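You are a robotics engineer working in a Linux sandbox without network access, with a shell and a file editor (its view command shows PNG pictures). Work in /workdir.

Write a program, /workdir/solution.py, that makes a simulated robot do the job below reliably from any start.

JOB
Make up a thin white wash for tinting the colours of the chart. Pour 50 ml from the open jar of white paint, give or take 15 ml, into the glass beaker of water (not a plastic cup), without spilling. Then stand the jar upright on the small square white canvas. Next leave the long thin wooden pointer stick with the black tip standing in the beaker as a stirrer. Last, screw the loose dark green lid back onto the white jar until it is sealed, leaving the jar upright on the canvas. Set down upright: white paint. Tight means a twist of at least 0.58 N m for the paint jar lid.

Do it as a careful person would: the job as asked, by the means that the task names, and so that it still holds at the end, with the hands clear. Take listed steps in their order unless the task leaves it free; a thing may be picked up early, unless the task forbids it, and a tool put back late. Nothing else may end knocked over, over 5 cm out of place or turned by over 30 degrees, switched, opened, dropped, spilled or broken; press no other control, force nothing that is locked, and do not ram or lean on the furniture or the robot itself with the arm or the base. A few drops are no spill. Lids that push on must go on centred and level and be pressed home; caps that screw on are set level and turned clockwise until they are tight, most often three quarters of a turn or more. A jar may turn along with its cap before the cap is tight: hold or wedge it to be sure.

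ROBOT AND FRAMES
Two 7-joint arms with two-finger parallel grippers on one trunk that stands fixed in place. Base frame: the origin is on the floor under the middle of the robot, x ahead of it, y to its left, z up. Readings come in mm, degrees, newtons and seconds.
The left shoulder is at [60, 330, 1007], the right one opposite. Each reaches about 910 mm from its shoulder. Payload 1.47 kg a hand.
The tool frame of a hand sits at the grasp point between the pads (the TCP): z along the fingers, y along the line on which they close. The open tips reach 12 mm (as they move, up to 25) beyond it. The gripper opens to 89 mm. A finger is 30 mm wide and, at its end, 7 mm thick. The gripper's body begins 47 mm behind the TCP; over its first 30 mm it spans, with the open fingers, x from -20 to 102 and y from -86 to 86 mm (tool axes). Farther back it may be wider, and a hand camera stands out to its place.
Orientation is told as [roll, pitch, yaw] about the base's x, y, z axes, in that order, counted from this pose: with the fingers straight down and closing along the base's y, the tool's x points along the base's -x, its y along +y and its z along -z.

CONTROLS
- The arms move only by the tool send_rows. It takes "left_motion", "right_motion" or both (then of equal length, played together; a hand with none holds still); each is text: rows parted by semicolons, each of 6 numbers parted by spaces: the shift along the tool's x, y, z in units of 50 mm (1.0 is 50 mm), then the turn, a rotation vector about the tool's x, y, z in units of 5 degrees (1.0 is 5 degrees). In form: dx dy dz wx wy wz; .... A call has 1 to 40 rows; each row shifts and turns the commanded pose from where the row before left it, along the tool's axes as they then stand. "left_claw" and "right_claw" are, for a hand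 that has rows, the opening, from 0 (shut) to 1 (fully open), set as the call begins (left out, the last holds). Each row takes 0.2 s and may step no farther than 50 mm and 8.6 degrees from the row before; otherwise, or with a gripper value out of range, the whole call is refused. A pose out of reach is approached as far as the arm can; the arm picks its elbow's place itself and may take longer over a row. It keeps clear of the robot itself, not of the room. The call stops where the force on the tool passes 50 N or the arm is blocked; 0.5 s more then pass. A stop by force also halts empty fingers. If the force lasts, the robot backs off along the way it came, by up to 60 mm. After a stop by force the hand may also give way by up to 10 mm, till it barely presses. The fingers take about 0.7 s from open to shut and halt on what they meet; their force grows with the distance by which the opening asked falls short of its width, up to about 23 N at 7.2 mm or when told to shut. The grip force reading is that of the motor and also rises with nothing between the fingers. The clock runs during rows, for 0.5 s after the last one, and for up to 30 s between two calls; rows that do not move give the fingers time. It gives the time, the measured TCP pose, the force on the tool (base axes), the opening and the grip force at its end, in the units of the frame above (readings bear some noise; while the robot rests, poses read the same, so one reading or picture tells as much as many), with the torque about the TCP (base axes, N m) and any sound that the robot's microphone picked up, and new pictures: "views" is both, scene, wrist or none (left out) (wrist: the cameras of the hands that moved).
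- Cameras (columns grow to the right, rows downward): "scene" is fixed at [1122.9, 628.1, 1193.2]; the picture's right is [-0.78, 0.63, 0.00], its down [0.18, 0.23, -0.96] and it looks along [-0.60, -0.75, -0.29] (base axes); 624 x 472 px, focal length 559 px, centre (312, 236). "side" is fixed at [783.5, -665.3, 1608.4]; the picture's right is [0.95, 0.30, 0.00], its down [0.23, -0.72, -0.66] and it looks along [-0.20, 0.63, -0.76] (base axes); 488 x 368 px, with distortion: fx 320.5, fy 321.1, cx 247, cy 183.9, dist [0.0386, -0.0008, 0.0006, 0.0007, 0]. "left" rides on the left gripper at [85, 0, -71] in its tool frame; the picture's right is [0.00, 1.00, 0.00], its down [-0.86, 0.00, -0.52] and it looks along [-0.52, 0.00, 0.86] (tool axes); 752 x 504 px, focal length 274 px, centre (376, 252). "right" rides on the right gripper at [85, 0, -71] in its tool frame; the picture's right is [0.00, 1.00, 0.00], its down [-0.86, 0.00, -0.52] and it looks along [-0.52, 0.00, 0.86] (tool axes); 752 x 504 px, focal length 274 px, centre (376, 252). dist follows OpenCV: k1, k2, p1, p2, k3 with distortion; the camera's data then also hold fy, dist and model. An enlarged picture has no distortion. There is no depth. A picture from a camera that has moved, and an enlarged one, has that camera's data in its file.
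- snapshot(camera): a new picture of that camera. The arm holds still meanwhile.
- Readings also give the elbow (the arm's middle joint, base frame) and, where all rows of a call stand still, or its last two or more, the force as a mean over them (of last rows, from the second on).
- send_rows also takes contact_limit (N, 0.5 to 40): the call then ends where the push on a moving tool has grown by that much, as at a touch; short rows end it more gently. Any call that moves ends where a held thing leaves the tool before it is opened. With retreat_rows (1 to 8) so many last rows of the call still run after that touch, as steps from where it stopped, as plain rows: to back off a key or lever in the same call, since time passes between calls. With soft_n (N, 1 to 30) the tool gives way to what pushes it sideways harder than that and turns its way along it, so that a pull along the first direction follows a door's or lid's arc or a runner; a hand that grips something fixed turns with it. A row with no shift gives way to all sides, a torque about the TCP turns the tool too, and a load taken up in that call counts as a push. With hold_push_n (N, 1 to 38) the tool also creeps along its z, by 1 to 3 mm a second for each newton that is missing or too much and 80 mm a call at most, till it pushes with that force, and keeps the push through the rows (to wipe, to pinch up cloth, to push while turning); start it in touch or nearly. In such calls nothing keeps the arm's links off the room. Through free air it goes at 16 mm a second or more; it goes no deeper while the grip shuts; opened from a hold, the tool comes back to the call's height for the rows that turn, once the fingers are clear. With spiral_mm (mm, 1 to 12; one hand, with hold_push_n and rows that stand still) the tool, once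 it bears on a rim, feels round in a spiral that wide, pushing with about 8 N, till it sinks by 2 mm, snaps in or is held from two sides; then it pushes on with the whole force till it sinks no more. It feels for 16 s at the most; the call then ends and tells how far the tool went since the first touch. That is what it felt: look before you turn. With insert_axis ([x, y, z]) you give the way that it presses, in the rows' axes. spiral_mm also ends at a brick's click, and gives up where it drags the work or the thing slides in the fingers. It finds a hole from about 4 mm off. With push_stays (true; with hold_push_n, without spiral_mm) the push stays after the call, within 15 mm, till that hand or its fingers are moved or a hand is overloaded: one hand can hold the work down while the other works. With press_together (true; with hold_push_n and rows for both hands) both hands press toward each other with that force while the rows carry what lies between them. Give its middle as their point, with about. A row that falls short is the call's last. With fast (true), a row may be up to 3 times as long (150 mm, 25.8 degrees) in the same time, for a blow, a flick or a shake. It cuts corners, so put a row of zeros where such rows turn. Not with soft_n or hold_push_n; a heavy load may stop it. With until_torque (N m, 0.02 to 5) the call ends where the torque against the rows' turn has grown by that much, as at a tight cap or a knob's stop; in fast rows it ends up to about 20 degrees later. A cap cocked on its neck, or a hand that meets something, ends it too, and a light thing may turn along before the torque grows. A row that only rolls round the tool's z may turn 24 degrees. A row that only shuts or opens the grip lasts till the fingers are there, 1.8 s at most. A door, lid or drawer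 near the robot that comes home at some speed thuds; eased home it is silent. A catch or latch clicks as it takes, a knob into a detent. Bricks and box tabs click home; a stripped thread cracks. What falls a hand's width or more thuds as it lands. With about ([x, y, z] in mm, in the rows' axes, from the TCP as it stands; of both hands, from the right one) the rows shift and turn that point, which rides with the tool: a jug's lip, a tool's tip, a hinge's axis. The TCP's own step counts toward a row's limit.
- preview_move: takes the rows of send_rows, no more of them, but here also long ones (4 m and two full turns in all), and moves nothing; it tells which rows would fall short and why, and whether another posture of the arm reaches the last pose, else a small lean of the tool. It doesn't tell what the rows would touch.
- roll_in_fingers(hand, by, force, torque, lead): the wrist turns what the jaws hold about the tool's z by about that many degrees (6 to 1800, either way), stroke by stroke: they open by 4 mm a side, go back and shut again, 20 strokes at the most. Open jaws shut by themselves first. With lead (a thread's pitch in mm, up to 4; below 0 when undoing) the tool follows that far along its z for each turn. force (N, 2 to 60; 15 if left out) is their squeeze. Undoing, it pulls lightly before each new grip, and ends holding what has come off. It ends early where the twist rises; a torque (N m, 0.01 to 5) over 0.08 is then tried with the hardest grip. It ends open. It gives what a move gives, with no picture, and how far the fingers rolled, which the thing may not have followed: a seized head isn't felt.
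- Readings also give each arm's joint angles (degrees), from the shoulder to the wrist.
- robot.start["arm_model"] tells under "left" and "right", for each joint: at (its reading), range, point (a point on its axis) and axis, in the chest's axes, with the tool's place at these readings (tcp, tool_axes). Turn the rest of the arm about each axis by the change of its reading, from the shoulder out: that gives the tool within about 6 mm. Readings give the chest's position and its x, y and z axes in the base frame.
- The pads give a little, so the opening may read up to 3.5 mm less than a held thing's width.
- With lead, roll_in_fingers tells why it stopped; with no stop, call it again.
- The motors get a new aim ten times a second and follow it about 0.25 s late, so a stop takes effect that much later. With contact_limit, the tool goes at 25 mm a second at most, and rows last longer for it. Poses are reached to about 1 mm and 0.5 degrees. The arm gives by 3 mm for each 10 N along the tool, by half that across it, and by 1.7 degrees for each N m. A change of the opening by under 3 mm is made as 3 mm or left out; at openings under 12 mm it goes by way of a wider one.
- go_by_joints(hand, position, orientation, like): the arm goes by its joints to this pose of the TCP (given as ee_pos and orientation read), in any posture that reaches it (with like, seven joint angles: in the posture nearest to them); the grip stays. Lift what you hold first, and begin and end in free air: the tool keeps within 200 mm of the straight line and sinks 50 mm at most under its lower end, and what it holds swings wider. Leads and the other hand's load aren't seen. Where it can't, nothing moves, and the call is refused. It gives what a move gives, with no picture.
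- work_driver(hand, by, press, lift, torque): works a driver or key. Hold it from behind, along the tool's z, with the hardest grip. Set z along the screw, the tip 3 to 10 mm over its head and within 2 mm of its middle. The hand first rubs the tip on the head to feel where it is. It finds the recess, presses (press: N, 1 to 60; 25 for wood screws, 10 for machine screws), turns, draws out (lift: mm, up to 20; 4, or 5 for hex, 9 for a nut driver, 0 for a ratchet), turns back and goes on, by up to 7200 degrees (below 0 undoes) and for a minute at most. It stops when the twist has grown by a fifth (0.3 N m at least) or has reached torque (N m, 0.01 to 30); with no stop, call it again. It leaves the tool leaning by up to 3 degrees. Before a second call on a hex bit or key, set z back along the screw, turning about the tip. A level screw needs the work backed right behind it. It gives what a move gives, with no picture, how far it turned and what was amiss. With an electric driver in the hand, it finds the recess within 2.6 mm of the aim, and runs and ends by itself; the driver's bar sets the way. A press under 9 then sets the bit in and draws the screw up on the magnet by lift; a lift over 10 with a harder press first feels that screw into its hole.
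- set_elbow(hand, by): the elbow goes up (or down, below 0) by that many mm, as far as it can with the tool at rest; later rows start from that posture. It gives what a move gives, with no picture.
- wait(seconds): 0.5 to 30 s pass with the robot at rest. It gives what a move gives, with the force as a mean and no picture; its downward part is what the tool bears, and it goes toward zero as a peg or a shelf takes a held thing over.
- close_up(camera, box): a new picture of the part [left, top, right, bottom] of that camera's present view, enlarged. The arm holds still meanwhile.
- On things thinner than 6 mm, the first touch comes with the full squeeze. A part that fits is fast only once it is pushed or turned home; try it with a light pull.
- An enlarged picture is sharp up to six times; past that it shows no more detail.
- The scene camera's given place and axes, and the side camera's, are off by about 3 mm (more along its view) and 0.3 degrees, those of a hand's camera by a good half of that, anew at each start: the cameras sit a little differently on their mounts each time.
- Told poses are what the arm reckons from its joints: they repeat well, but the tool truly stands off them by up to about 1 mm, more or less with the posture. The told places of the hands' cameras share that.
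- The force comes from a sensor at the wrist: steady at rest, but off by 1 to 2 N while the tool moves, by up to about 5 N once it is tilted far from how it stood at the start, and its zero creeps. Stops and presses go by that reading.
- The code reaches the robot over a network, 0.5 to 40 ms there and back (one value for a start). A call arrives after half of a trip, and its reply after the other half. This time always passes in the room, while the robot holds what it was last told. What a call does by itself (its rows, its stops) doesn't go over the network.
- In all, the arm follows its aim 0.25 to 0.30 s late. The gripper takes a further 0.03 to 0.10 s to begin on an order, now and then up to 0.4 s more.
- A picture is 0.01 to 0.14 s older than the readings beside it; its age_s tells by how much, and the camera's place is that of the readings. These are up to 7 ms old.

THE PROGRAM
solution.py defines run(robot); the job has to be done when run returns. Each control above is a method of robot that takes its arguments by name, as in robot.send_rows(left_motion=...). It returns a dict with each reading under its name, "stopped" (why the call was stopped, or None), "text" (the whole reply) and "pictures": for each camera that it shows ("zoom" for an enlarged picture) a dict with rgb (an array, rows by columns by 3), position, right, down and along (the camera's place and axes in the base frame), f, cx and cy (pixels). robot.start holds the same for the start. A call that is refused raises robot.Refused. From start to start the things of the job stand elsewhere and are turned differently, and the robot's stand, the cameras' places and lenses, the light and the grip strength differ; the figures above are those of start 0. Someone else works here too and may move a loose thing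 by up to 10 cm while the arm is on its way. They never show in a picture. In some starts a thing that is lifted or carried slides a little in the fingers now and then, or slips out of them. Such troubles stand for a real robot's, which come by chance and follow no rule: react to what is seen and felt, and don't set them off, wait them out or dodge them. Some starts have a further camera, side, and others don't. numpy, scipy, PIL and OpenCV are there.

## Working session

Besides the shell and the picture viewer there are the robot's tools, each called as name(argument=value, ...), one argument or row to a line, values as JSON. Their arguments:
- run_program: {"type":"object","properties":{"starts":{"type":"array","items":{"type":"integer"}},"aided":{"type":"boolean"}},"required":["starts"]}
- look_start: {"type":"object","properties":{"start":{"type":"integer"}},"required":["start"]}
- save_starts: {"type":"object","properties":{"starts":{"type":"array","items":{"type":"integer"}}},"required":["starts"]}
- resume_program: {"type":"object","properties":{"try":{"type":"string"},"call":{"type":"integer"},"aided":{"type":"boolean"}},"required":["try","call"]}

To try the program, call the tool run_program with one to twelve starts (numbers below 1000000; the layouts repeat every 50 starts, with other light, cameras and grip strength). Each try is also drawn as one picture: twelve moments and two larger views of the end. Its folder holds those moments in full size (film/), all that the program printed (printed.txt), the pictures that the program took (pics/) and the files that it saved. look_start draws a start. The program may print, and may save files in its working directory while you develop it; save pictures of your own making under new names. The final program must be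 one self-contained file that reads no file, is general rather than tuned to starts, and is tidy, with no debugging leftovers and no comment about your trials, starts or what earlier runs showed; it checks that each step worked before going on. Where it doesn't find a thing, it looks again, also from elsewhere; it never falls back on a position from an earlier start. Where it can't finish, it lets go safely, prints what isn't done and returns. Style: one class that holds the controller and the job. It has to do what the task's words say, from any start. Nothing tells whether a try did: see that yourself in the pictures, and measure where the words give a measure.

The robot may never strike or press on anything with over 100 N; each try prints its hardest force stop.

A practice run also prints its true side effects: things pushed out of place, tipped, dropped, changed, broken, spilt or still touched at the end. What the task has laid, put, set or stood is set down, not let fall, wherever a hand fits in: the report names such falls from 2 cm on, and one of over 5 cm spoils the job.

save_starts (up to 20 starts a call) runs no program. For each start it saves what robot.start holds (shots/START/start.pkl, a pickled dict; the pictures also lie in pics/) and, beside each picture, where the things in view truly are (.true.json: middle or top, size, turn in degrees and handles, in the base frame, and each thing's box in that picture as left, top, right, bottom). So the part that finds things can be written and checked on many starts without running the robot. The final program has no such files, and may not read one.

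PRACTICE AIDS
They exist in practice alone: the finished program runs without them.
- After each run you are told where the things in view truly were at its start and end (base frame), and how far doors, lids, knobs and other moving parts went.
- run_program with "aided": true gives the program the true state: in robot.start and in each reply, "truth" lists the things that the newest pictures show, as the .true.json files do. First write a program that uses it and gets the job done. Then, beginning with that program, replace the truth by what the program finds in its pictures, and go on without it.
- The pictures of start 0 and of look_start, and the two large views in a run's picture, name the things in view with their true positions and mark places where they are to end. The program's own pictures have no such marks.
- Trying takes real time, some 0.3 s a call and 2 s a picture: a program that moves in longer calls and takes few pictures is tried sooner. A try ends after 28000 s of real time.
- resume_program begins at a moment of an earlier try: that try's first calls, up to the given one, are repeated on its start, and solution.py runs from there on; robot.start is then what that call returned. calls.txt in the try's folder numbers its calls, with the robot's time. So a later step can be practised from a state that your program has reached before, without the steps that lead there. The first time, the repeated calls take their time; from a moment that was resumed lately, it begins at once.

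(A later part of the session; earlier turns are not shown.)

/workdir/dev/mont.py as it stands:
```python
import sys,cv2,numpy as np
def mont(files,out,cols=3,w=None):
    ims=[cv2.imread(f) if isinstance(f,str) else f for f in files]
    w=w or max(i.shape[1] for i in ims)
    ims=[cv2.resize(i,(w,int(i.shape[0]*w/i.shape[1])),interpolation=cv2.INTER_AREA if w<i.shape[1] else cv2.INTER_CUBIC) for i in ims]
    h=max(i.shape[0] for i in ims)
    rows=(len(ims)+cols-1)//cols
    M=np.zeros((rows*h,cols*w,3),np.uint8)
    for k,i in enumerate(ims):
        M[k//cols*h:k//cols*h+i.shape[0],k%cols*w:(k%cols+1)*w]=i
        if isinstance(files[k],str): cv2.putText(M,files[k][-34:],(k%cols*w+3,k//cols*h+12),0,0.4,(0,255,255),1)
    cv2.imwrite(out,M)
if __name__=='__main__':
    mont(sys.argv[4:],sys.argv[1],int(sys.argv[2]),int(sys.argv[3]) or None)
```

View /workdir/v/a.png

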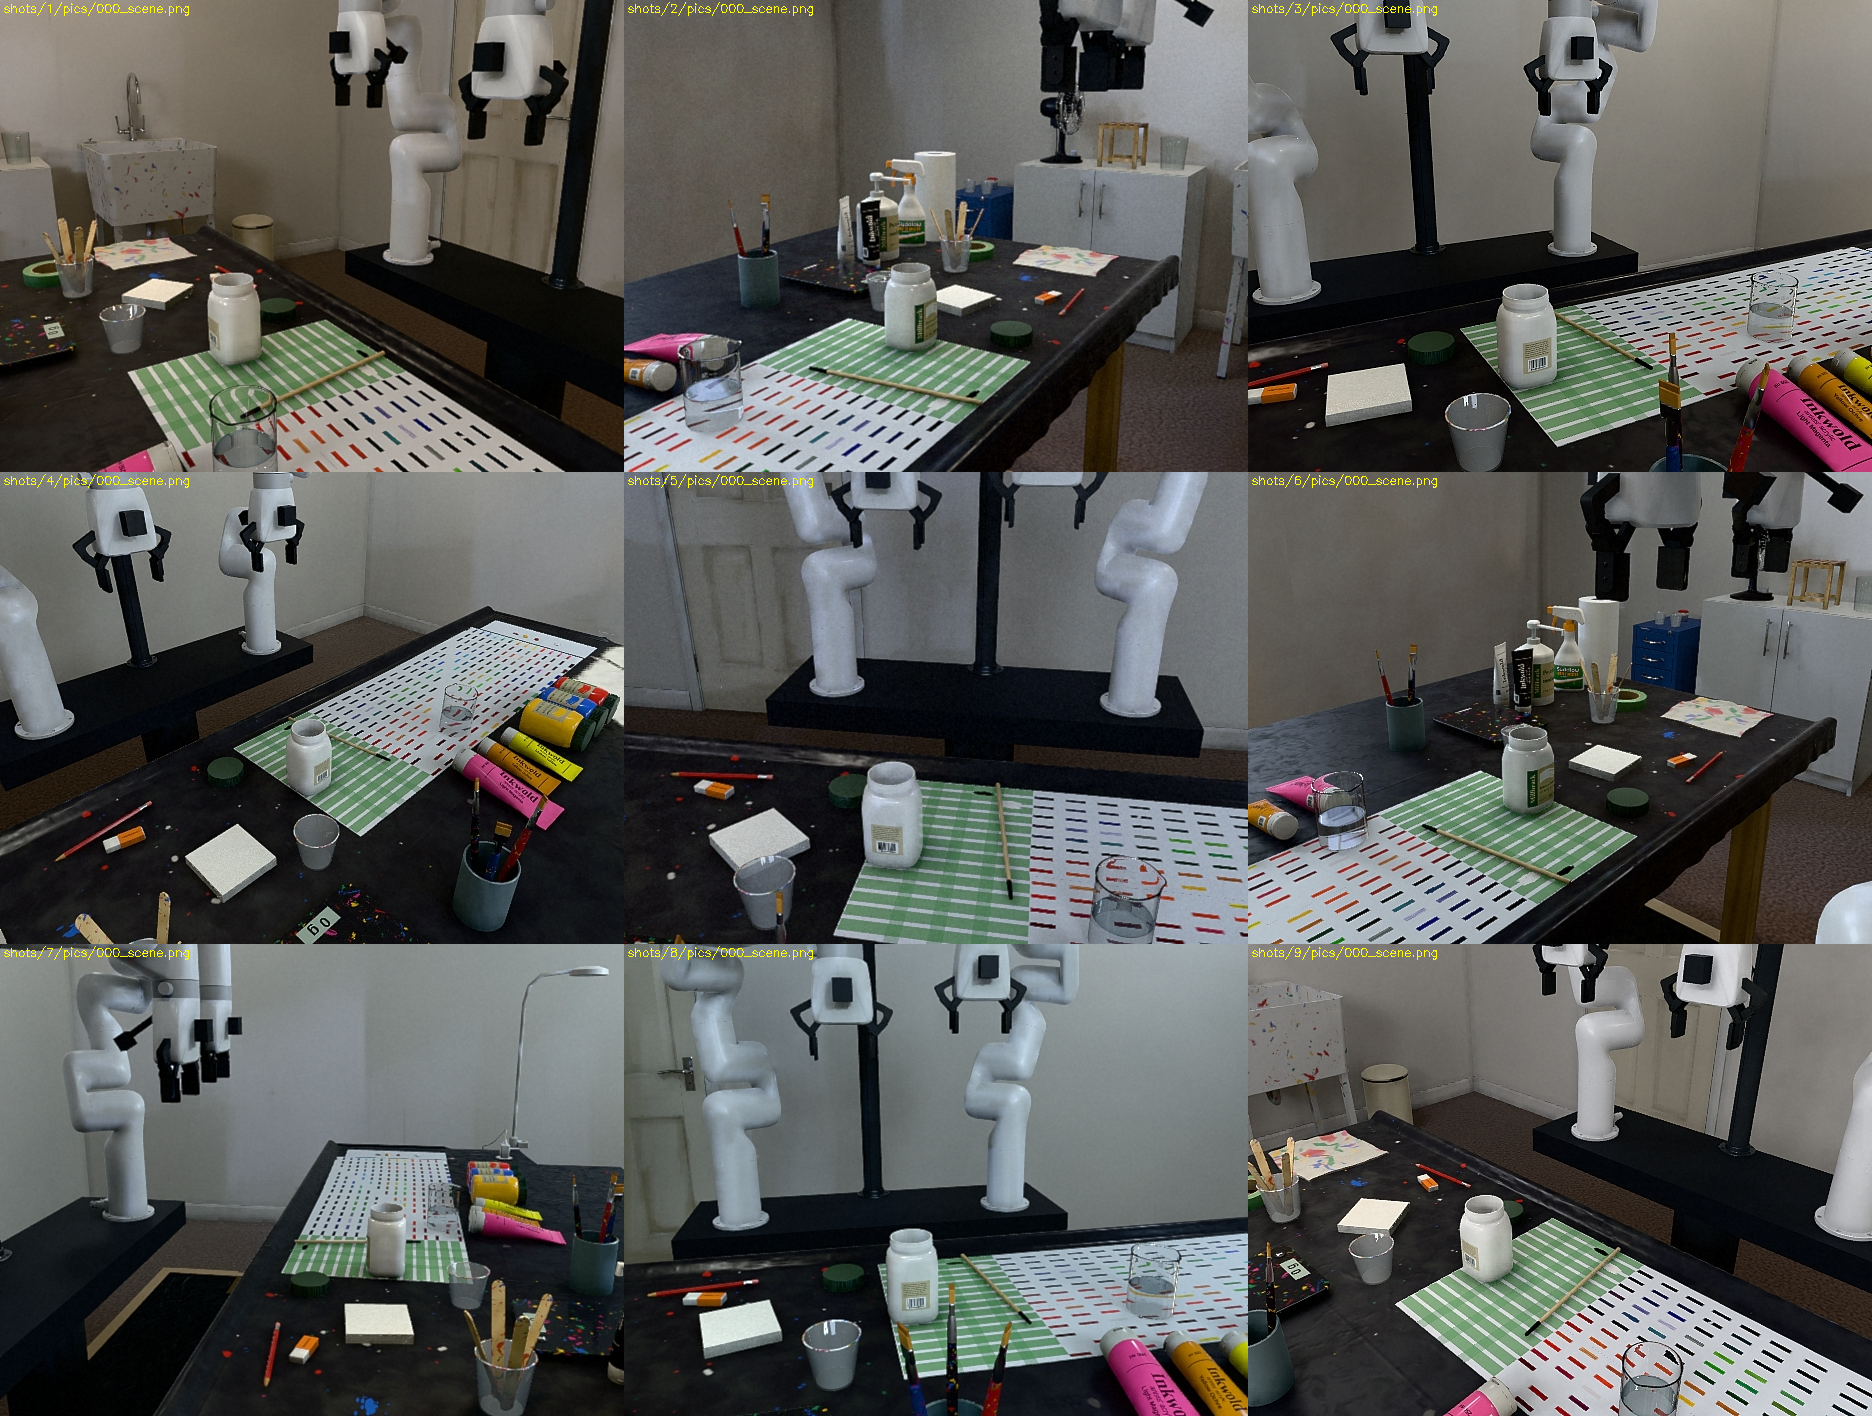

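View /workdir/v/b.png

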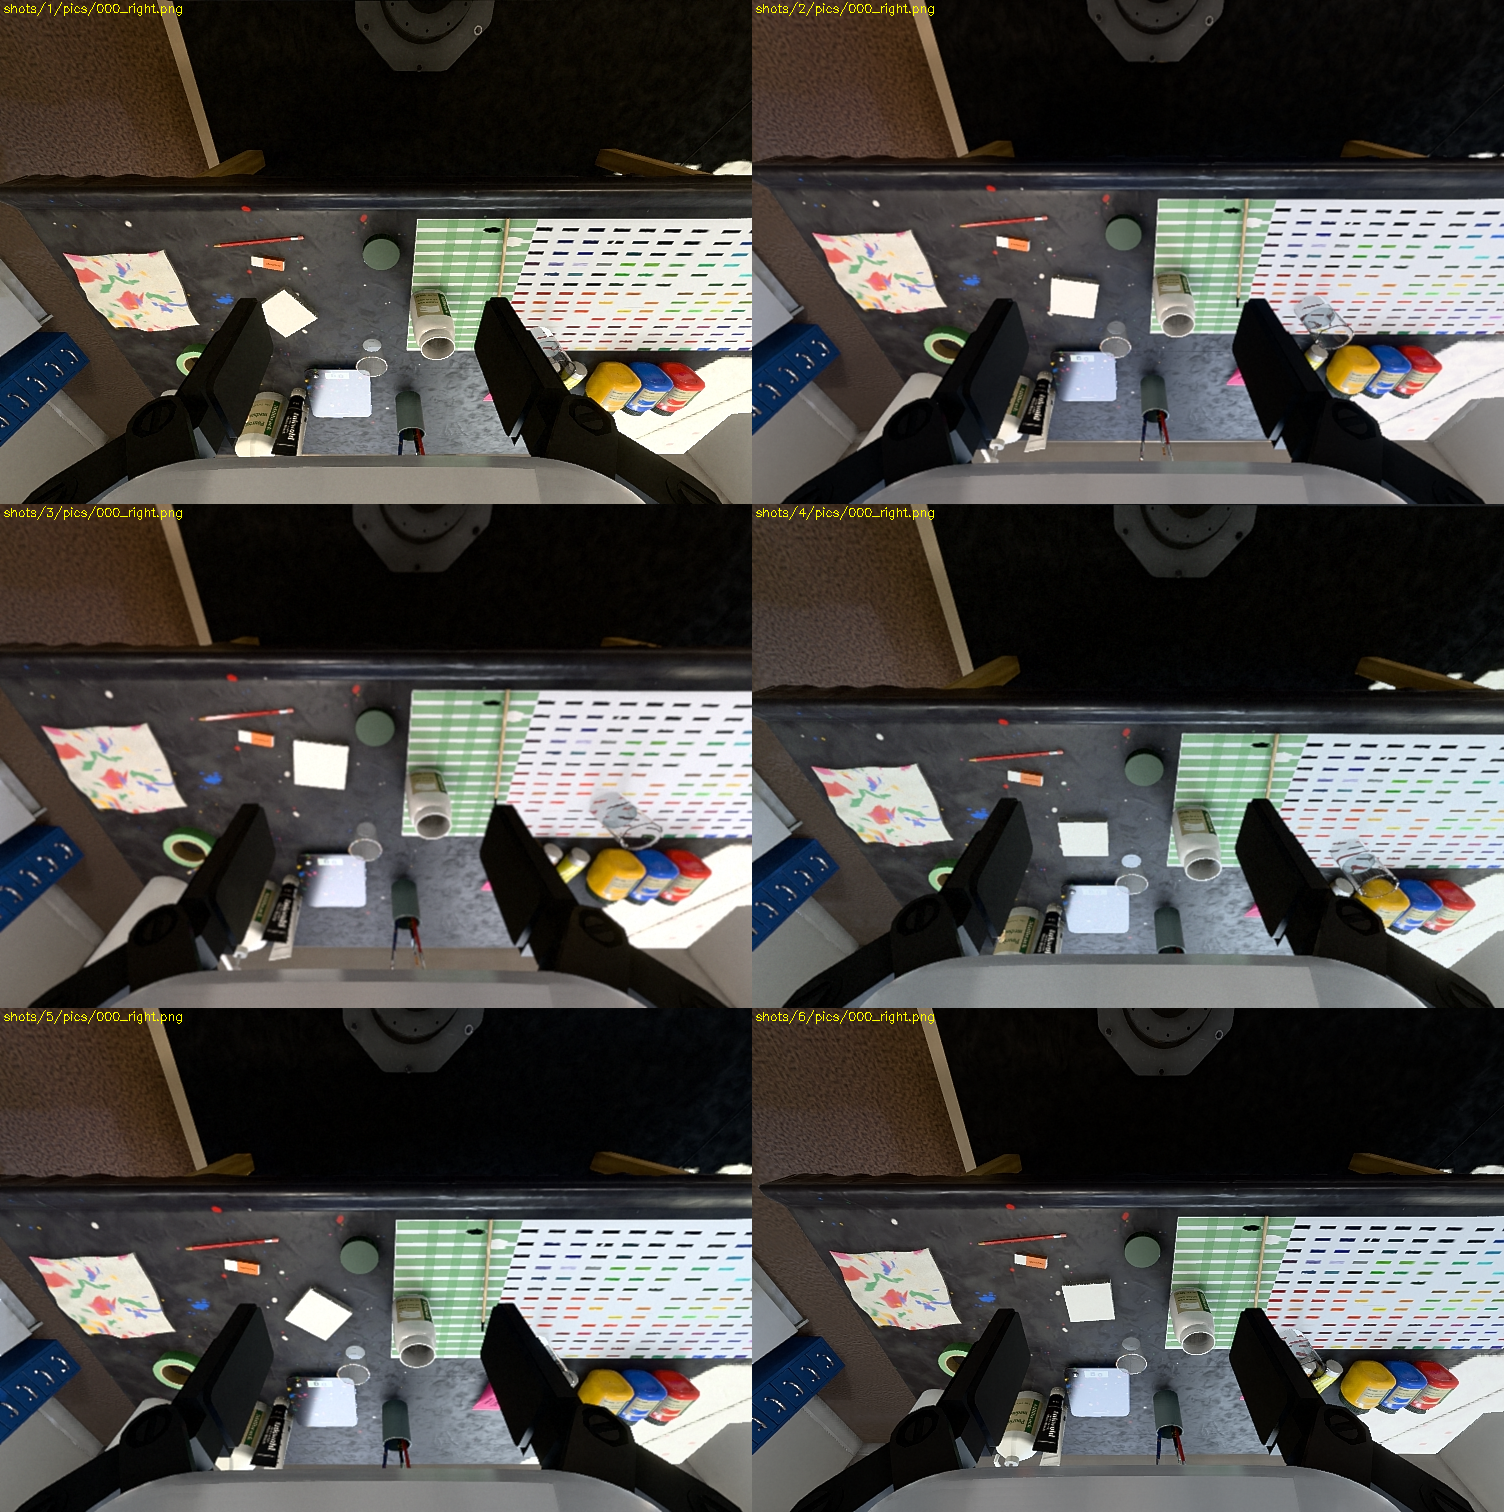

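```bash
cd /workdir; cat > dev/lib.py <<'E'
import numpy as np, cv2, pickle
from scipy.spatial.transform import Rotation as Rot
R0=np.diag([-1.,1.,-1.])
def rot(axis,deg):
    a=np.asarray(axis,float); return Rot.from_rotvec(a/np.linalg.norm(a)*np.radians(deg)).as_matrix()
X,Y,Z=np.eye(3)
def R_of(rpy): return Rot.from_euler('xyz',rpy,degrees=True).as_matrix()@R0
def rpy_of(R): return Rot.from_matrix(R@R0).as_euler('xyz',degrees=True)
def side(heading,dip):
    "camera on top, fingers along heading, dipped below level"
    return rot(Z,heading)@rot(Y,dip)@np.array([[0,0,1.],[0,-1,0],[1,0,0]])
def down(heading,lean=0):
    "camera toward robot"
    return rot(Z,heading)@rot(Y,-lean)@R0
CAM=np.array([85,0,-71.])
class B:
    def __init__(s,robot):
        s.r=robot; s.last=robot.start; s.n=0; s.T={}
        s.up(robot.start)
    def up(s,rep):
        if 'left_ee_pos' in rep or 'right_ee_pos' in rep: s.last={**s.last,**rep}
        t=rep.get('truth')
        if t:
            for x in (t['things'] if isinstance(t,dict) else t): s.T[x['name']]=x
        return rep
    def pose(s,h): return np.array(s.last[h+'_ee_pos'],float),R_of(s.last[h+'_orientation'])
    def rows(s,p0,Ra,poses):
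        out=[]
        for p,R in poses:
            d=Ra.T@(p-p0)/50; w=Rot.from_matrix(Ra.T@R).as_rotvec(degrees=True)/5
            out.append(' '.join('%.5f'%v for v in (*d,*w))); p0,Ra=p,R
        return out
    def line(s,p0,Ra,p,R,step=40,turn=7):
        w=Rot.from_matrix(Ra.T@R).as_rotvec()
        n=int(max(1,np.ceil(np.linalg.norm(p-p0)/step),np.ceil(np.degrees(np.linalg.norm(w))/turn)))
        return [(p0+(p-p0)*k/n,Ra@Rot.from_rotvec(w*k/n).as_matrix()) for k in range(1,n+1)]
    def follow(s,h,poses,claw=None,still=0,**kw):
        p0,Ra=s.pose(h)
        rows=s.rows(p0,Ra,poses)+['0 0 0 0 0 0']*still
        for i in range(0,len(rows),40):
            a={h+'_motion':';'.join(rows[i:i+40])}
            if claw is not None: a[h+'_claw']=claw
            rep=s.up(s.r.send_rows(**a,**kw))
            if rep['stopped']: print('STOP',rep['stopped']); break
        return rep
    def move(s,h,p=None,R=None,step=40,turn=7,**kw):
        p0,Ra=s.pose(h)
        p=p0 if p is None else np.array(p,float); R=Ra if R is None else R
        rep=s.follow(h,s.line(p0,Ra,p,R,step,turn),**kw)
        q,Q=s.pose(h)
        print('move',h,p.round(1),'err',(q-p).round(1),round(np.degrees(Rot.from_matrix(Q.T@R).magnitude()),2),'j',s.last[h+'_joint angles'],'F',s.last[h+'_wrist_force'],s.last[h+'_torque'],'w',s.last[h+'_gripper_width'],'t',s.last['t'])
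        return rep
    def joints(s,h,p,R,like=None):
        a={} if like is None else dict(like=[float(v) for v in like])
        rep=s.up(s.r.go_by_joints(hand=h,position=[float(v) for v in p],orientation=[float(v) for v in rpy_of(R)],**a))
        print('joints',h,np.round(p,1),s.last[h+'_joint angles'],rep['stopped'],s.last['t']); return rep
    def grip(s,h,c): 
        rep=s.up(s.r.send_rows(**{h+'_motion':'0 0 0 0 0 0',h+'_claw':c})); print('grip',h,s.last[h+'_gripper_width'],s.last[h+'_finger_force'],s.last[h+'_wrist_force']); return rep
    def keep(s,name,pic):
        pickle.dump({**pic,'state':{k:v for k,v in s.last.items() if k not in('pictures','text')},'T':dict(s.T)},open(name+'.pkl','wb'))
        cv2.imwrite(name+'.png',pic['rgb'][...,::-1])
    def snap(s,c,name=None):
        rep=s.up(s.r.snapshot(camera=c)); pic=rep['pictures'][c]
        if name: s.keep(name,pic)
        return pic
    def zoom(s,c,box,name=None):
        rep=s.up(s.r.close_up(camera=c,box=[int(v) for v in box])); pic=rep['pictures']['zoom']
        if name: s.keep(name,pic)
        return pic
    def zoom_at(s,c,pic,P,rad,name=None):
        u,v=proj(pic,P); d=(np.array(P)-pic['position'])@pic['along']; r=rad*pic['f']/d
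        H,W=pic['rgb'].shape[:2]
        return s.zoom(c,[max(0,u-r),max(0,v-r),min(W,u+r),min(H,v+r)],name)
def proj(pic,P):
    d=np.asarray(P,float)-pic['position']; z=d@pic['along']
    return np.stack([pic['cx']+pic['f']*(d@pic['right'])/z,pic['cy']+pic['f']*(d@pic['down'])/z],-1)
E
cat > dev/mk.sh <<'E'
#!/bin/bash
cat /workdir/dev/lib.py /workdir/dev/$1 > /workdir/solution.py
E
chmod +x dev/mk.sh
cat > dev/e1.py <<'E'
def run(robot):
    b=B(robot)
    print(robot.start.get('truth'))
    T=b.T
    jar=np.array(T['white paint jar']['centre']); bk=np.array(T['brush water pot']['centre']); lid=np.array(T['paint jar lid']['centre']); st=np.array(T['pointer stick']['centre']); cv=np.array(T['mini canvas']['centre'])
    rep=b.move('right',[400,-250,1100]); print(rep['text']); print(list(rep))
    def view(h,P,R,dist,name,rad,j=False):
        al=R@np.array([-0.518,0,0.855])
        p=P-al*dist-R@CAM
        if j: b.joints(h,p,R)
        else: b.move(h,p,R)
        pic=b.snap(h,name)
        z=b.zoom_at(h,pic,P,rad,name+'z')
        print({k:(v.shape if k=='rgb' else v) for k,v in z.items()},{k:(v.shape if k=='rgb' else v) for k,v in pic.items()})
    view('right',lid,down(0,0),250,'lid1',60)
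    view('right',cv,down(0,-10),300,'cv1',90)
    view('right',jar+[0,0,60],down(0,-31),220,'jar1',60)
    view('right',jar+[0,0,60],down(0,-10),220,'jar2',70)
    b.move('right',[400,-300,1100],down(0))
    view('left',bk+[0,0,40],down(0,-31),220,'bk1',60)
    view('left',bk,down(0,0),260,'bk2',80)
    view('left',st,down(0,-20),300,'st1',150)
    b.move('left',[450,250,1050],down(0))
    view('left',bk,side(0,15),260,'bk3',80,True)
    b.move('left',bk+[-130,0,20],side(0,10)); pic=b.snap('left','bk4'); b.zoom_at('left',pic,bk,70,'bk4z')
    b.move('left',[450,200,900],side(0,20))
    b.move('left',jar+[-140,0,20],side(0,10)); pic=b.snap('left','jar4'); b.zoom_at('left',pic,jar,80,'jar4z')
    pic=b.snap('scene','sc'); b.zoom_at('scene',pic,jar,80,'scjar'); b.zoom_at('scene',pic,bk,80,'scbk');b.zoom_at('scene',pic,lid,60,'sclid')
    rep=robot.wait(seconds=2); print(rep['text'])
    rep=robot.snapshot(camera='left'); print(rep['text'],list(rep))
    rep=robot.preview_move(left_motion='0 0 10 0 0 0'); print(rep)
    rep=robot.preview_move(left_motion='0 0 1 0 0 0'); print(rep)
E
dev/mk.sh e1.py
```

```text
(no output)
```

run_program(
  starts=[3],
  aided=true,
)

```text
start 3: the program ran to its end; ended at 31 s after 42 calls; force stops 0; side effects: none; picture: runs/002_start3/film.png
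truly, at the start (base frame, mm): white paint jar middle [620.0, -50.0, 824.0], turned -90.0 degrees; brush water pot middle [678.0, 354.0, 809.0], turned 62.0 degrees; mini canvas middle [573.0, -256.0, 768.0], turned 82.0 degrees; pointer stick middle [556.0, 95.0, 765.0], turned 8.0 degrees; masking tape strip middle [436.0, 25.0, 761.0], turned -90.0 degrees; masking tape strip middle [461.0, 25.0, 761.0], turned -90.0 degrees; taped chart of green mixes middle [534.0, 191.0, 761.0], turned -90.0 degrees; paint jar lid middle [490.0, -150.0, 771.0], turned -90.0 degrees; masking tape strip middle [486.0, 25.0, 761.0], turned -90.0 degrees; masking tape strip middle [511.0, 25.0, 761.0], turned -90.0 degrees; masking tape strip middle [536.0, 25.0, 761.0], turned -90.0 degrees; masking tape strip middle [562.0, 25.0, 761.0], turned -90.0 degrees; long tape strip middle [604.0, 80.0, 761.0], turned -90.0 degrees; masking tape strip middle [587.0, 25.0, 761.0], turned -90.0 degrees; long tape strip middle [604.0, 31.0, 761.0], turned -90.0 degrees
truly, at the end (base frame, mm): white paint jar middle [620.0, -50.0, 824.0], turned -90.0 degrees; brush water pot middle [678.0, 354.0, 809.0], turned 62.0 degrees; mini canvas middle [573.0, -256.0, 768.0], turned 82.0 degrees; pointer stick middle [556.0, 95.0, 765.0], turned 8.0 degrees; taped chart of green mixes middle [534.0, 191.0, 761.0], turned -90.0 degrees; long tape strip middle [604.0, 80.0, 761.0], turned -90.0 degrees; taped chart of red mixes middle [708.0, 192.0, 761.0], turned -90.0 degrees; masking tape strip middle [511.0, 25.0, 761.0], turned -90.0 degrees; masking tape strip middle [486.0, 25.0, 761.0], turned -90.0 degrees; masking tape strip middle [536.0, 25.0, 761.0], turned -90.0 degrees; masking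 tape strip middle [461.0, 25.0, 761.0], turned -90.0 degrees; masking tape strip middle [562.0, 25.0, 761.0], turned -90.0 degrees; masking tape strip middle [436.0, 25.0, 761.0], turned -90.0 degrees; long tape strip middle [604.0, 31.0, 761.0], turned -90.0 degrees; masking tape strip middle [587.0, 25.0, 761.0], turned -90.0 degrees; masking tape strip middle [612.0, 25.0, 761.0], turned -90.0 degrees
truly, parts that move: ochre tube lid turns from 0 (shut) to 150 (open) degrees: -0 at the start, -0 to -0 on the way, -0 at the end; lemon tube lid turns from 0 (shut) to 150 (open) degrees: -0 at the start, -0 to -0 on the way, -0 at the end; magenta tube lid turns from 0 (shut) to 150 (open) degrees: 0 at the start, 0 to 0 on the way, 0 at the end
ot_top_z': [761.0, 761.0]}], 'pictures': {}}
{'stopped': None, 'text': 'every row is in reach', 'every row is in reach': '', 'truth': [{'name': 'white paint jar', 'centre': [620.0, -50.0, 824.0], 'size': [74.0, 72.0, 126.0], 'yaw': -90.0, 'tilt': 0, 'foot_top_z': [761.0, 888.0]}, {'name': 'brush water pot', 'centre': [678.0, 354.0, 809.0], 'size': [75.0, 71.0, 95.0], 'yaw': 62.0, 'tilt': 0, 'foot_top_z': [761.0, 856.0]}, {'name': 'mini canvas', 'centre': [573.0, -256.0, 768.0], 'size': [100.0, 100.0, 16.0], 'yaw': 82.0, 'tilt': 0, 'foot_top_z': [760.0, 776.0]}, {'name': 'pointer stick', 'centre': [556.0, 95.0, 765.0], 'size': [268.0, 7.0, 7.0], 'yaw': 8.0, 'tilt': 0, 'foot_top_z': [761.0, 768.0]}, {'name': 'taped chart of green mixes', 'centre': [534.0, 191.0, 761.0], 'size': [552.0, 215.0, 1.0], 'yaw': -90.0, 'tilt': 0, 'foot_top_z': [760.0, 761.0]}, {'name': 'long tape strip', 'centre': [604.0, 80.0, 761.0], 'size': [21.0, 353.0, 0.0], 'yaw': -90.0, 'tilt': 0, 'foot_top_z': [761.0, 762.0]}, {'name': 'taped chart of red mixes',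 'centre': [708.0, 192.0, 761.0], 'size': [554.0, 148.0, 1.0], 'yaw': -90.0, 'tilt': 0, 'foot_top_z': [760.0, 761.0]}, {'name': 'masking tape strip', 'centre': [511.0, 25.0, 761.0], 'size': [218.0, 18.0, 0.0], 'yaw': -90.0, 'tilt': 0, 'foot_top_z': [761.0, 761.0]}, {'name': 'masking tape strip', 'centre': [486.0, 25.0, 761.0], 'size': [218.0, 18.0, 0.0], 'yaw': -90.0, 'tilt': 0, 'foot_top_z': [761.0, 761.0]}, {'name': 'masking tape strip', 'centre': [536.0, 25.0, 761.0], 'size': [218.0, 19.0, 0.0], 'yaw': -90.0, 'tilt': 0, 'foot_top_z': [761.0, 761.0]}, {'name': 'masking tape strip', 'centre': [461.0, 25.0, 761.0], 'size': [218.0, 18.0, 0.0], 'yaw': -90.0, 'tilt': 0, 'foot_top_z': [761.0, 761.0]}, {'name': 'masking tape strip', 'centre': [562.0, 25.0, 761.0], 'size': [218.0, 19.0, 0.0], 'yaw': -90.0, 'tilt': 0, 'foot_top_z': [761.0, 761.0]}, {'name': 'masking tape strip', 'centre': [436.0, 25.0, 761.0], 'size': [217.0, 17.0, 0.0], 'yaw': -90.0, 'tilt': 0, 'foot_top_z': [761.0, 761.0]}, {'name': 'long tape strip', 'centre': [604.0, 31.0, 761.0], 'size': [20.0, 353.0, 0.0], 'yaw': -90.0, 'tilt': 0, 'foot_top_z': [761.0, 762.0]}, {'name': 'masking tape strip', 'centre': [587.0, 25.0, 761.0], 'size': [218.0, 18.0, 0.0], 'yaw': -90.0, 'tilt': 0, 'foot_top_z': [761.0, 761.0]}, {'name': 'masking tape strip', 'centre': [612.0, 25.0, 761.0], 'size': [218.0, 18.0, 0.0], 'yaw': -90.0, 'tilt': 0, 'foot_top_z': [761.0, 761.0]}], 'pictures': {}}
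```

```bash
cd /workdir; ls runs/002_start3 runs/002_start3/*/; cut -c1-600 runs/002_start3/printed.txt; head -20 runs/002_start3/calls.txt | cut -c1-200
```

```text
runs/002_start3:
bk1.pkl
bk1.png
bk1z.pkl
bk1z.png
bk2.pkl
bk2.png
bk2z.pkl
bk2z.png
bk3.pkl
bk3.png
bk3z.pkl
bk3z.png
bk4.pkl
bk4.png
bk4z.pkl
bk4z.png
calls.txt
cv1.pkl
cv1.png
cv1z.pkl
cv1z.png
film
film.png
jar1.pkl
jar1.png
jar1z.pkl
jar1z.png
jar2.pkl
jar2.png
jar2z.pkl
jar2z.png
jar4.pkl
jar4.png
jar4z.pkl
jar4z.png
lid1.pkl
lid1.png
lid1z.pkl
lid1z.png
pics
printed.txt
sc.pkl
sc.png
scbk.pkl
scbk.png
scjar.pkl
scjar.png
sclid.pkl
sclid.png
solution.py
st1.pkl
st1.png
st1z.pkl
st1z.png

runs/002_start3/film/:
00_0s.png
01_5s.png
02_5s.png
03_11s.png
04_11s.png
05_18s.png
06_18s.png
07_24s.png
08_24s.png
09_28s.png
10_28s.png
11_31s.png

runs/002_start3/pics/:
000_left.json
000_left.png
000_right.json
000_right.png
000_scene.json
000_scene.png
000_side.json
000_side.png
003_right.json
003_right.png
004_zoom.json
004_zoom.png
006_right.json
006_right.png
008_zoom.json
008_zoom.png
010_right.json
010_right.png
011_zoom.json
011_zoom.png
013_right.json
013_right.png
014_zoom.json
014_zoom.png
018_left.json
018_left.png
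019_zoom.json
019_zoom.png
021_left.json
021_left.png
022_zoom.json
022_zoom.png
025_left.json
025_left.png
026_zoom.json
026_zoom.png
030_left.json
030_left.png
031_zoom.json
031_zoom.png
033_left.json
033_left.png
034_zoom.json
034_zoom.png
037_left.json
037_left.png
038_zoom.json
038_zoom.png
039_scene.json
039_scene.png
040_zoom.json
040_zoom.png
041_zoom.json
041_zoom.png
042_zoom.json
042_zoom.png
044_left.json
044_left.png
[{'name': 'white paint jar', 'centre': [620.0, -50.0, 824.0], 'size': [74.0, 72.0, 126.0], 'yaw': -90.0, 'tilt': 0, 'foot_top_z': [761.0, 888.0]}, {'name': 'brush water pot', 'centre': [678.0, 354.0, 809.0], 'size': [75.0, 71.0, 95.0], 'yaw': 62.0, 'tilt': 0, 'foot_top_z': [761.0, 856.0]}, {'name': 'mini canvas', 'centre': [573.0, -256.0, 768.0], 'size': [100.0, 100.0, 16.0], 'yaw': 82.0, 'tilt': 0, 'foot_top_z': [760.0, 776.0]}, {'name': 'pointer stick', 'centre': [556.0, 95.0, 765.0], 'size': [268.0, 7.0, 7.0], 'yaw': 8.0, 'tilt': 0, 'foot_top_z': [761.0, 768.0]}, {'name': 'masking tape stri
move right [ 400. -250. 1100.] err [ 0.1  0.4 -0.2] 0.1 j [52.0, -29.1, -28.6, 118.5, -13.3, 87.6, -152.9] F [0.2, 0.3, -0.1] [-0.04, 0.04, 0.0] w 88.8 t 1.4
t: 1.4
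left_ee_pos: [358.4, 158.2, 1112.0]
left_orientation: [0.1, 0.0, 0.0]
left_wrist_force: [0.2, 0.5, -0.1]
left_torque: [-0.08, 0.03, 0.0]
left_gripper_width: 88.8
left_finger_force: 0.2
left_joint angles: [70.1, -30.0, -28.8, 116.9, -14.0, 90.0, -135.4]
left_elbow: [47.0, 439.1, 1284.0]
right_ee_pos: [400.1, -249.6, 1099.8]
right_orientation: [0.1, 0.0, -0.1]
right_wrist_force: [0.2, 0.3, -0.1]
right_torque: [-0.04, 0.04, 0.0]
right_gripper_width: 88.8
right_finger_force: 0.1
right_joint angles: [52.0, -29.1, -28.6, 118.5, -13.3, 87.6, -152.9]
right_elbow: [17.0, -426.3, 1285.1]
right joints allow a turn about the tool's z of: [360.0, -80.0]
chest position: [0.1, 0.1, 1007.1]
chest axes: [[1.0, 0.0, 0.0], [0.0, 1.0, 0.0], [0.0, 0.0, 1.0]]
['stopped', 'text', 't', 'left_ee_pos', 'left_orientation', 'left_wrist_force', 'left_torque', 'left_gripper_width', 'left_finger_force', 'left_joint angles', 'left_elbow', 'right_ee_pos', 'right_orientation', 'right_wrist_force', 'right_torque', 'right_gripper_width', 'right_finger_force', 'right_joint angles', 'right_elbow', "right joints allow a turn about the tool's z of", 'chest position', 'chest axes', 'truth', 'pictures']
move right [ 445.5 -150.   913.8] err [ 0.8 -1.1 -0.4] 0.24 j [56.8, -5.3, -31.3, 131.2, -3.5, 53.5, -152.2] F [0.6, 0.1, 0.0] [-0.01, 0.07, 0.0] w 88.8 t 3.2
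{'position': array([ 361. , -150.1,  984. ]), 'right': array([ 0.0025,  1.    , -0.0023]), 'down': array([ 0.8566, -0.001 ,  0.5159]), 'along': array([ 0.5159, -0.0033, -0.8566]), 'f': 1040.2, 'cx': 374.1, 'cy': 253.9, 'age_s': 0.046, 'rgb': (504, 752, 3)} {'position': array([ 362.1, -149.8,  983.8]), 'right': array([ 0.003 ,  1.    , -0.0034]), 'down': array([ 0.8572, -0.0009,  0.5151]), 'along': array([ 0.5151, -0.0045, -0.8572]), 'f': 274.5, 'cx': 376.0, 'cy': 252.0, 'age_s': 0.032, 'rgb': (504, 752, 3)}
move right [ 535.9 -256.   962.9] err [-0.8 -0.1  0.4] 0.36 j [28.0, 10.7, -21.5, 103.7, 5.1, 76.1, -175.3] F [0.3, -0.3, 0.1] [0.03, 0.03, -0.02] w 88.8 t 5.0
{'position': array([ 464.2, -254.9, 1047.1]), 'right': array([-2.7e-03,  1.0e+00,  4.0e-04]), 'down': array([0.9311, 0.0023, 0.3645]), 'along': array([ 0.3645,  0.0013, -0.9311]), 'f': 843.6, 'cx': 380.6, 'cy': 255.1, 'age_s': 0.023, 'rgb': (504, 752, 3)} {'position': array([ 464.2, -255.2, 1047.2]), 'right': array([-2.2e-03,  1.0e+00,  3.0e-04]), 'down': array([0.9311, 0.0018, 0.3646]), 'along': array([ 0.3646,  0.0011, -0.9311]), 'f': 274.5, 'cx': 376.0, 'cy': 252.0, 'age_s': 0.02, 'rgb': (504, 752, 3)}
move right [655.5 -50.  999.3] err [-46.9 -78.4 -13.9] 8.0 j [18.1, 58.1, -5.2, 24.2, 11.6, 119.8, -161.5] F [0.4, 0.2, -0.4] [-0.03, 0.08, 0.0] w 88.8 t 7.0
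{'position': array([ 558.7, -126.9, 1083.4]), 'right': array([ 4.2e-03,  1.0e+00, -3.0e-04]), 'down': array([ 0.9899, -0.0041,  0.1421]), 'along': array([ 0.1421, -0.001 , -0.9899]), 'f': 864.6, 'cx': 53.1, 'cy': 119.7, 'age_s': 0.045, 'rgb': (504, 752, 3)} {'position': array([ 558.7, -127. , 1083.4]), 'right': array([ 4.2e-03,  1.0e+00, -4.0e-04]), 'down': array([ 0.9899, -0.0041,  0.142 ]), 'along': array([ 0.142 , -0.0011, -0.9899]), 'f': 274.5, 'cx': 376.0, 'cy': 252.0, 'age_s': 0.042, 'rgb': (504, 752, 3)}
move right [ 611.8  -50.  1004.3] err [-0.6  0.   0.4] 0.39 j [26.3, 43.5, -2.7, 46.7, 6.3, 99.1, -155.5] F [0.3, 0.1, 0.4] [-0.01, 0.03, 0.0] w 88.8 t 8.5
{'position': array([ 541. ,  -49.7, 1088.6]), 'right': array([-0.0017,  1.    ,  0.003 ]), 'down': array([9.349e-01, 6.000e-04, 3.551e-01]), 'along': array([ 0.3551,  0.0034, -0.9349]), 'f': 790.5, 'cx': 380.3, 'cy': 250.6, 'age_s': 0.026, 'rgb': (504, 752, 3)} {'position': array([ 540.9,  -49.7, 1089. ]), 'right': array([-0.0018,  1.    ,  0.0031]), 'down': array([9.346e-01, 6.000e-04, 3.557e-01]), 'along': array([ 0.3557,  0.0035, -0.9346]), 'f': 274.5, 'cx': 376.0, 'cy': 252.0, 'age_s': 0.045, 'rgb': (504, 752, 3)}
move right [ 400. -300. 1100.] err [-0.3  0.3 -1. ] 0.32 j [18.2, -26.9, -9.9, 120.5, -4.5, 85.8, -170.4] F [-0.1, 0.1, 0.3] [-0.01, 0.0, 0.0] w 88.8 t 11.1
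move left [713.5 354.  964.3] err [-83.5 -45.4  34.3] 7.4 j [-0.8, 57.5, 11.7, 23.1, -8.1, 123.4, -175.5] F [-0.1, 0.1, 0.1] [-0.01, 0.01, -0.02] w 88.8 t 14.0
{'position': array([ 579.8,  308.4, 1097.6]), 'right': array([ 0.0026,  1.    , -0.0016]), 'down': array([ 0.9916, -0.0024,  0.1299]), 'along': array([ 0.1299, -0.0019, -0.9916]), 'f': 1089.3, 'cx': 183.5, 'cy': -19.8, 'age_s': 0.027, 'rgb': (504, 752, 3)} {'position': array([ 579.8,  308.6, 1097.6]), 'right': array([ 0.0024,  1.    , -0.0019]), 'down': array([ 0.9915, -0.0021,  0.1302]), 'along': array([ 0.1302, -0.0021, -0.9915]), 'f': 274.5, 'cx': 376.0, 'cy': 252.0, 'age_s': 0.047, 'rgb': (504, 752, 3)}
move left [628.3 354.  960.3] err [-0.5 -0.4 -0.4] 0.41 j [-25.4, 21.6, 27.7, 92.6, -10.8, 68.8, -175.1] F [-0.1, 0.3, -0.8] [-0.05, -0.02, 0.0] w 88.8 t 15.7
{'position': array([ 542.8,  353.2, 1031.9]), 'right': array([-0.0025,  1.    ,  0.0035]), 'down': array([8.580e-01, 3.000e-04, 5.138e-01]), 'along': array([ 0.5138,  0.0043, -0.8579]), 'f': 818.6, 'cx': 377.5, 'cy': 247.5, 'age_s': 0.034, 'rgb': (504, 752, 3)} {'position': array([ 542.7,  353. , 1031.6]), 'right': array([-0.0019,  1.    ,  0.0033]), 'down': array([ 8.586e-01, -1.000e-04,  5.127e-01]), 'along': array([ 0.5127,  0.0038, -0.8586]), 'f': 274.5, 'cx': 376.0, 'cy': 252.0, 'age_s': 0.021, 'rgb': (504, 752, 3)}
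move left [553.3  95.  963.4] err [-0.3  0.6  1.2] 0.63 j [-0.5, 35.4, 34.0, 72.6, -9.0, 94.2, -148.3] F [-0.1, 0.9, -0.3] [-0.13, 0.02, 0.02] w 88.8 t 17.8
{'position': array([ 495.4,   95.3, 1059.4]), 'right': array([ 0.0062,  1.    , -0.0014]), 'down': array([ 0.9797, -0.0057,  0.2003]), 'along': array([ 0.2003, -0.0027, -0.9797]), 'f': 504.9, 'cx': 376.9, 'cy': 253.8, 'age_s': 0.023, 'rgb': (504, 752, 3)} {'position': array([ 495.7,   95.5, 1059.6]), 'right': array([ 5.4e-03,  1.0e+00, -8.0e-04]), 'down': array([ 0.9796, -0.0051,  0.2008]), 'along': array([ 0.2008, -0.0018, -0.9796]), 'f': 274.5, 'cx': 376.0, 'cy': 252.0, 'age_s': 0.043, 'rgb': (504, 752, 3)}
move left [ 450.  250. 1050.] err [-0.2 -0.1  0.1] 0.54 j [-19.9, -17.7, 26.9, 119.1, 8.5, 77.3, -175.8] F [0.2, 0.3, 0.0] [-0.04, 0.03, 0.01] w 88.8 t 19.9
joints left [544.7 354.  896.1] [-38.8, 35.0, 34.5, 157.4, -3.8, -80.0, -20.1] None 23.8
{'position': array([498.6, 353.8, 996.7]), 'right': array([-9.e-04, -1.e+00, -4.e-04]), 'down': array([-0.7227,  0.0009, -0.6912]), 'along': array([ 6.912e-01, -3.000e-04, -7.227e-01]), 'f': 818.6, 'cx': 379.0, 'cy': 253.5, 'age_s': 0.021, 'rgb': (504, 752, 3)} {'position': array([498.6, 353.8, 996.6]), 'right': array([-0.0011, -1.    , -0.    ]), 'down': array([-0.7229,  0.0008, -0.691 ]), 'along': array([ 6.910e-01, -7.000e-04, -7.229e-01]), 'f': 274.5, 'cx': 376.0, 'cy': 252.0, 'age_s': 0.041, 'rgb': (504, 752, 3)}
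move left [548. 354. 829.] err [0.5 0.3 0.6] 0.12 j [-32.9, 56.9, 26.2, 146.7, -12.6, -94.4, -25.9] F [0.4, 0.0, 0.3] [0.0, 0.04, 0.1] w 88.8 t 24.9
move left [450. 200. 900.] err [ 53.5  84.8 -38.9] 5.51 j [-68.3, 117.8, 74.5, 159.0, -10.7, -94.9, -109.7] F [0.3, 0.4, 0.3] [-0.01, 0.02, 0.06] w 88.8 t 26.7
move left [480. -50. 844.] err [ 23.4 331.   15.9] 4.4 j [-67.3, 117.8, 74.3, 158.5, -11.4, -95.4, -109.6] F [0.5, 0.0, -0.3] [0.01, -0.03, 0.11] w 88.8 t 27.5
t: 30.4
left_ee_pos: [503.4, 281.0, 860.0]
left_orientation: [-0.2, 75.6, 179.6]
left_wrist_force: [0.2, -0.3, -0.2]
left_mean force: [0.48, -0.15, -0.29]
left_torque: [0.02, -0.03, 0.15]
left_gripper_width: 88.8
left_finger_force: 0.0
left_joint angles: [-67.3, 117.8, 74.3, 158.6, -11.4, -95.3, -109.6]
left_elbow: [204.0, 544.3, 858.0]
right_ee_pos: [399.9, -299.7, 1099.1]
right_orientation: [-0.1, -0.2, 0.1]
right_wrist_force: [0.3, -0.1, 0.0]
right_mean force: [0.41, -0.05, -0.04]
right_torque: [0.03, 0.04, 0.0]
right_gripper_width: 88.8
right_finger_force: 0.0
right_joint angles: [18.3, -26.7, -9.9, 120.3, -4.5, 85.9, -170.3]
right_elbow: [-18.0, -365.0, 1292.0]
chest position: [0.1, 0.1, 1007.1]
chest axes: [[1.0, 0.0, 0.0], [0.0, 1.0, 0.0], [0.0, 0.0, 1.0]]
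taken ['stopped', 'text', 'taken', 'truth', 'pictures']
{'stopped': None, 'text': 'left hand would fall short: row 1 (row 1: the arm is stretched; short by 84.0 mm and 0.0 degrees; no clear posture reaches the last pose from here)', 'left hand would fall short': 'row 1 (row 1: the arm is stretched; short by 84.0 mm and 0.0 degrees; no clear posture reaches the last pose from here)', 'truth': [{'name': 'white paint jar', 'centre': [620.0, -50.0, 824.0], 'size': [74.0, 72.0, 126.0], 'yaw': -90.0, 'tilt': 0, 'foot_top_z': [761.0, 888.0]}, {'name': 'brush water pot', 'centre': [678.0, 354.0, 809.0], 'size': [75.0, 71.0, 95.0], 'yaw': 62.0, 'tilt': 0, '
{'stopped': None, 'text': 'every row is in reach', 'every row is in reach': '', 'truth': [{'name': 'white paint jar', 'centre': [620.0, -50.0, 824.0], 'size': [74.0, 72.0, 126.0], 'yaw': -90.0, 'tilt': 0, 'foot_top_z': [761.0, 888.0]}, {'name': 'brush water pot', 'centre': [678.0, 354.0, 809.0], 'size': [75.0, 71.0, 95.0], 'yaw': 62.0, 'tilt': 0, 'foot_top_z': [761.0, 856.0]}, {'name': 'mini canvas', 'centre': [573.0, -256.0, 768.0], 'size': [100.0, 100.0, 16.0], 'yaw': 82.0, 'tilt': 0, 'foot_top_z': [760.0, 776.0]}, {'name': 'pointer stick', 'centre': [556.0, 95.0, 765.0], 'size': [268.0, 7.0
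1 1.4 s send_rows
2 3.2 s send_rows
3 3.3 s snapshot
4 3.4 s close_up
5 5.0 s send_rows
6 5.0 s snapshot
7 5.1 s close_up
8 7.0 s send_rows
9 7.1 s snapshot
10 7.1 s close_up
11 8.5 s send_rows
12 8.6 s snapshot
13 8.7 s close_up
14 11.1 s send_rows
15 14.0 s send_rows
16 14.1 s snapshot
17 14.1 s close_up
18 15.7 s send_rows
19 15.7 s snapshot
20 15.8 s close_up
```

View /workdir/runs/002_start3/film.png

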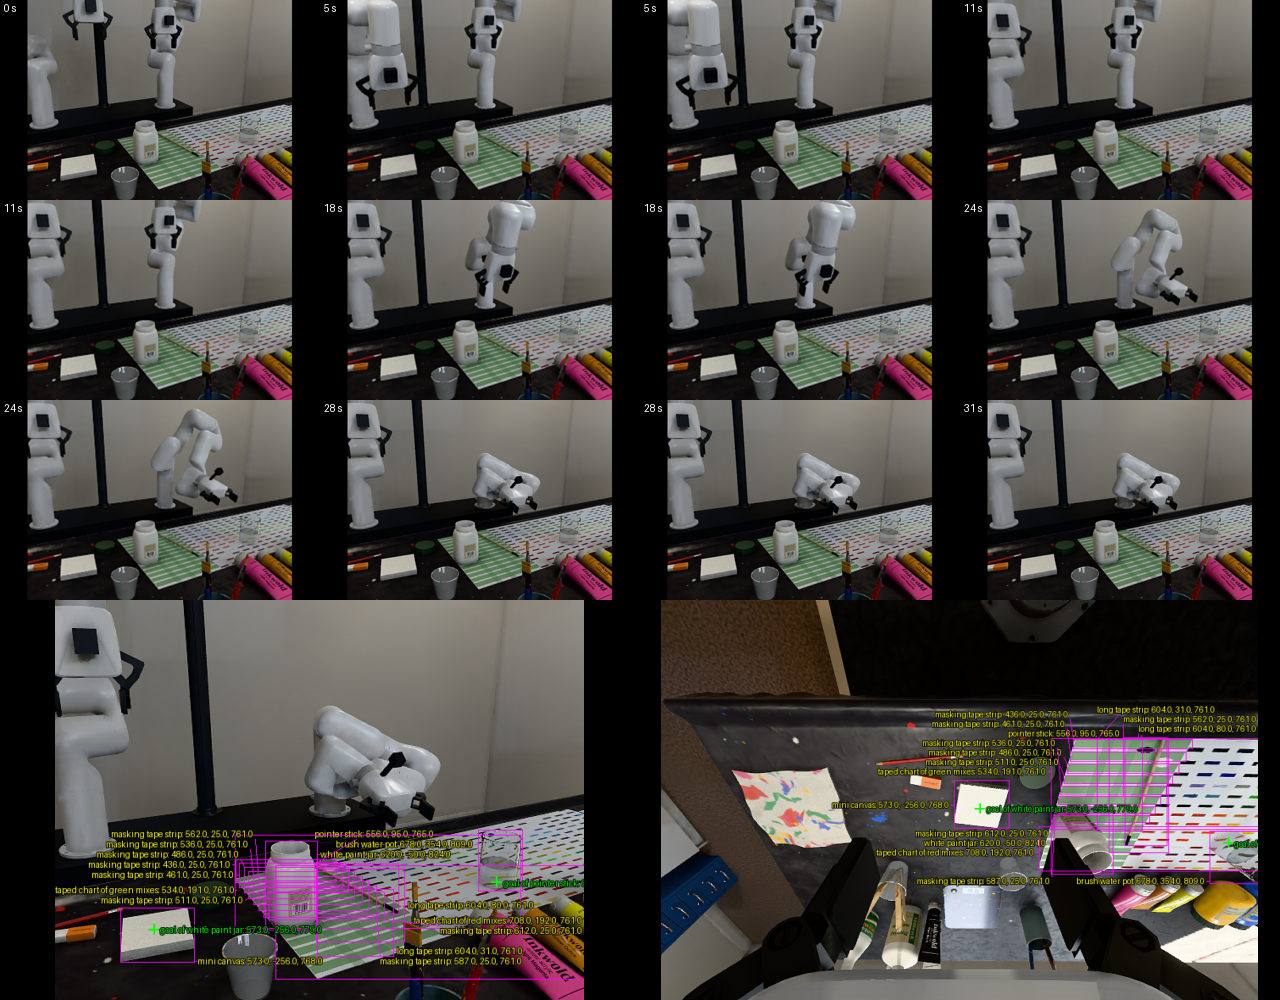

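```bash
cd /workdir; r=runs/002_start3; python3 dev/mont.py v/a.png 2 752 $r/{lid1,lid1z,jar2,jar2z,cv1z,jar1z}.png; python3 dev/mont.py v/b.png 2 752 $r/{bk2,bk2z,bk3,bk3z,bk4,bk4z}.png;  python3 dev/mont.py v/c.png 2 752 $r/{scjar,scbk,sclid,st1z}.png
```

```text
(no output)
```

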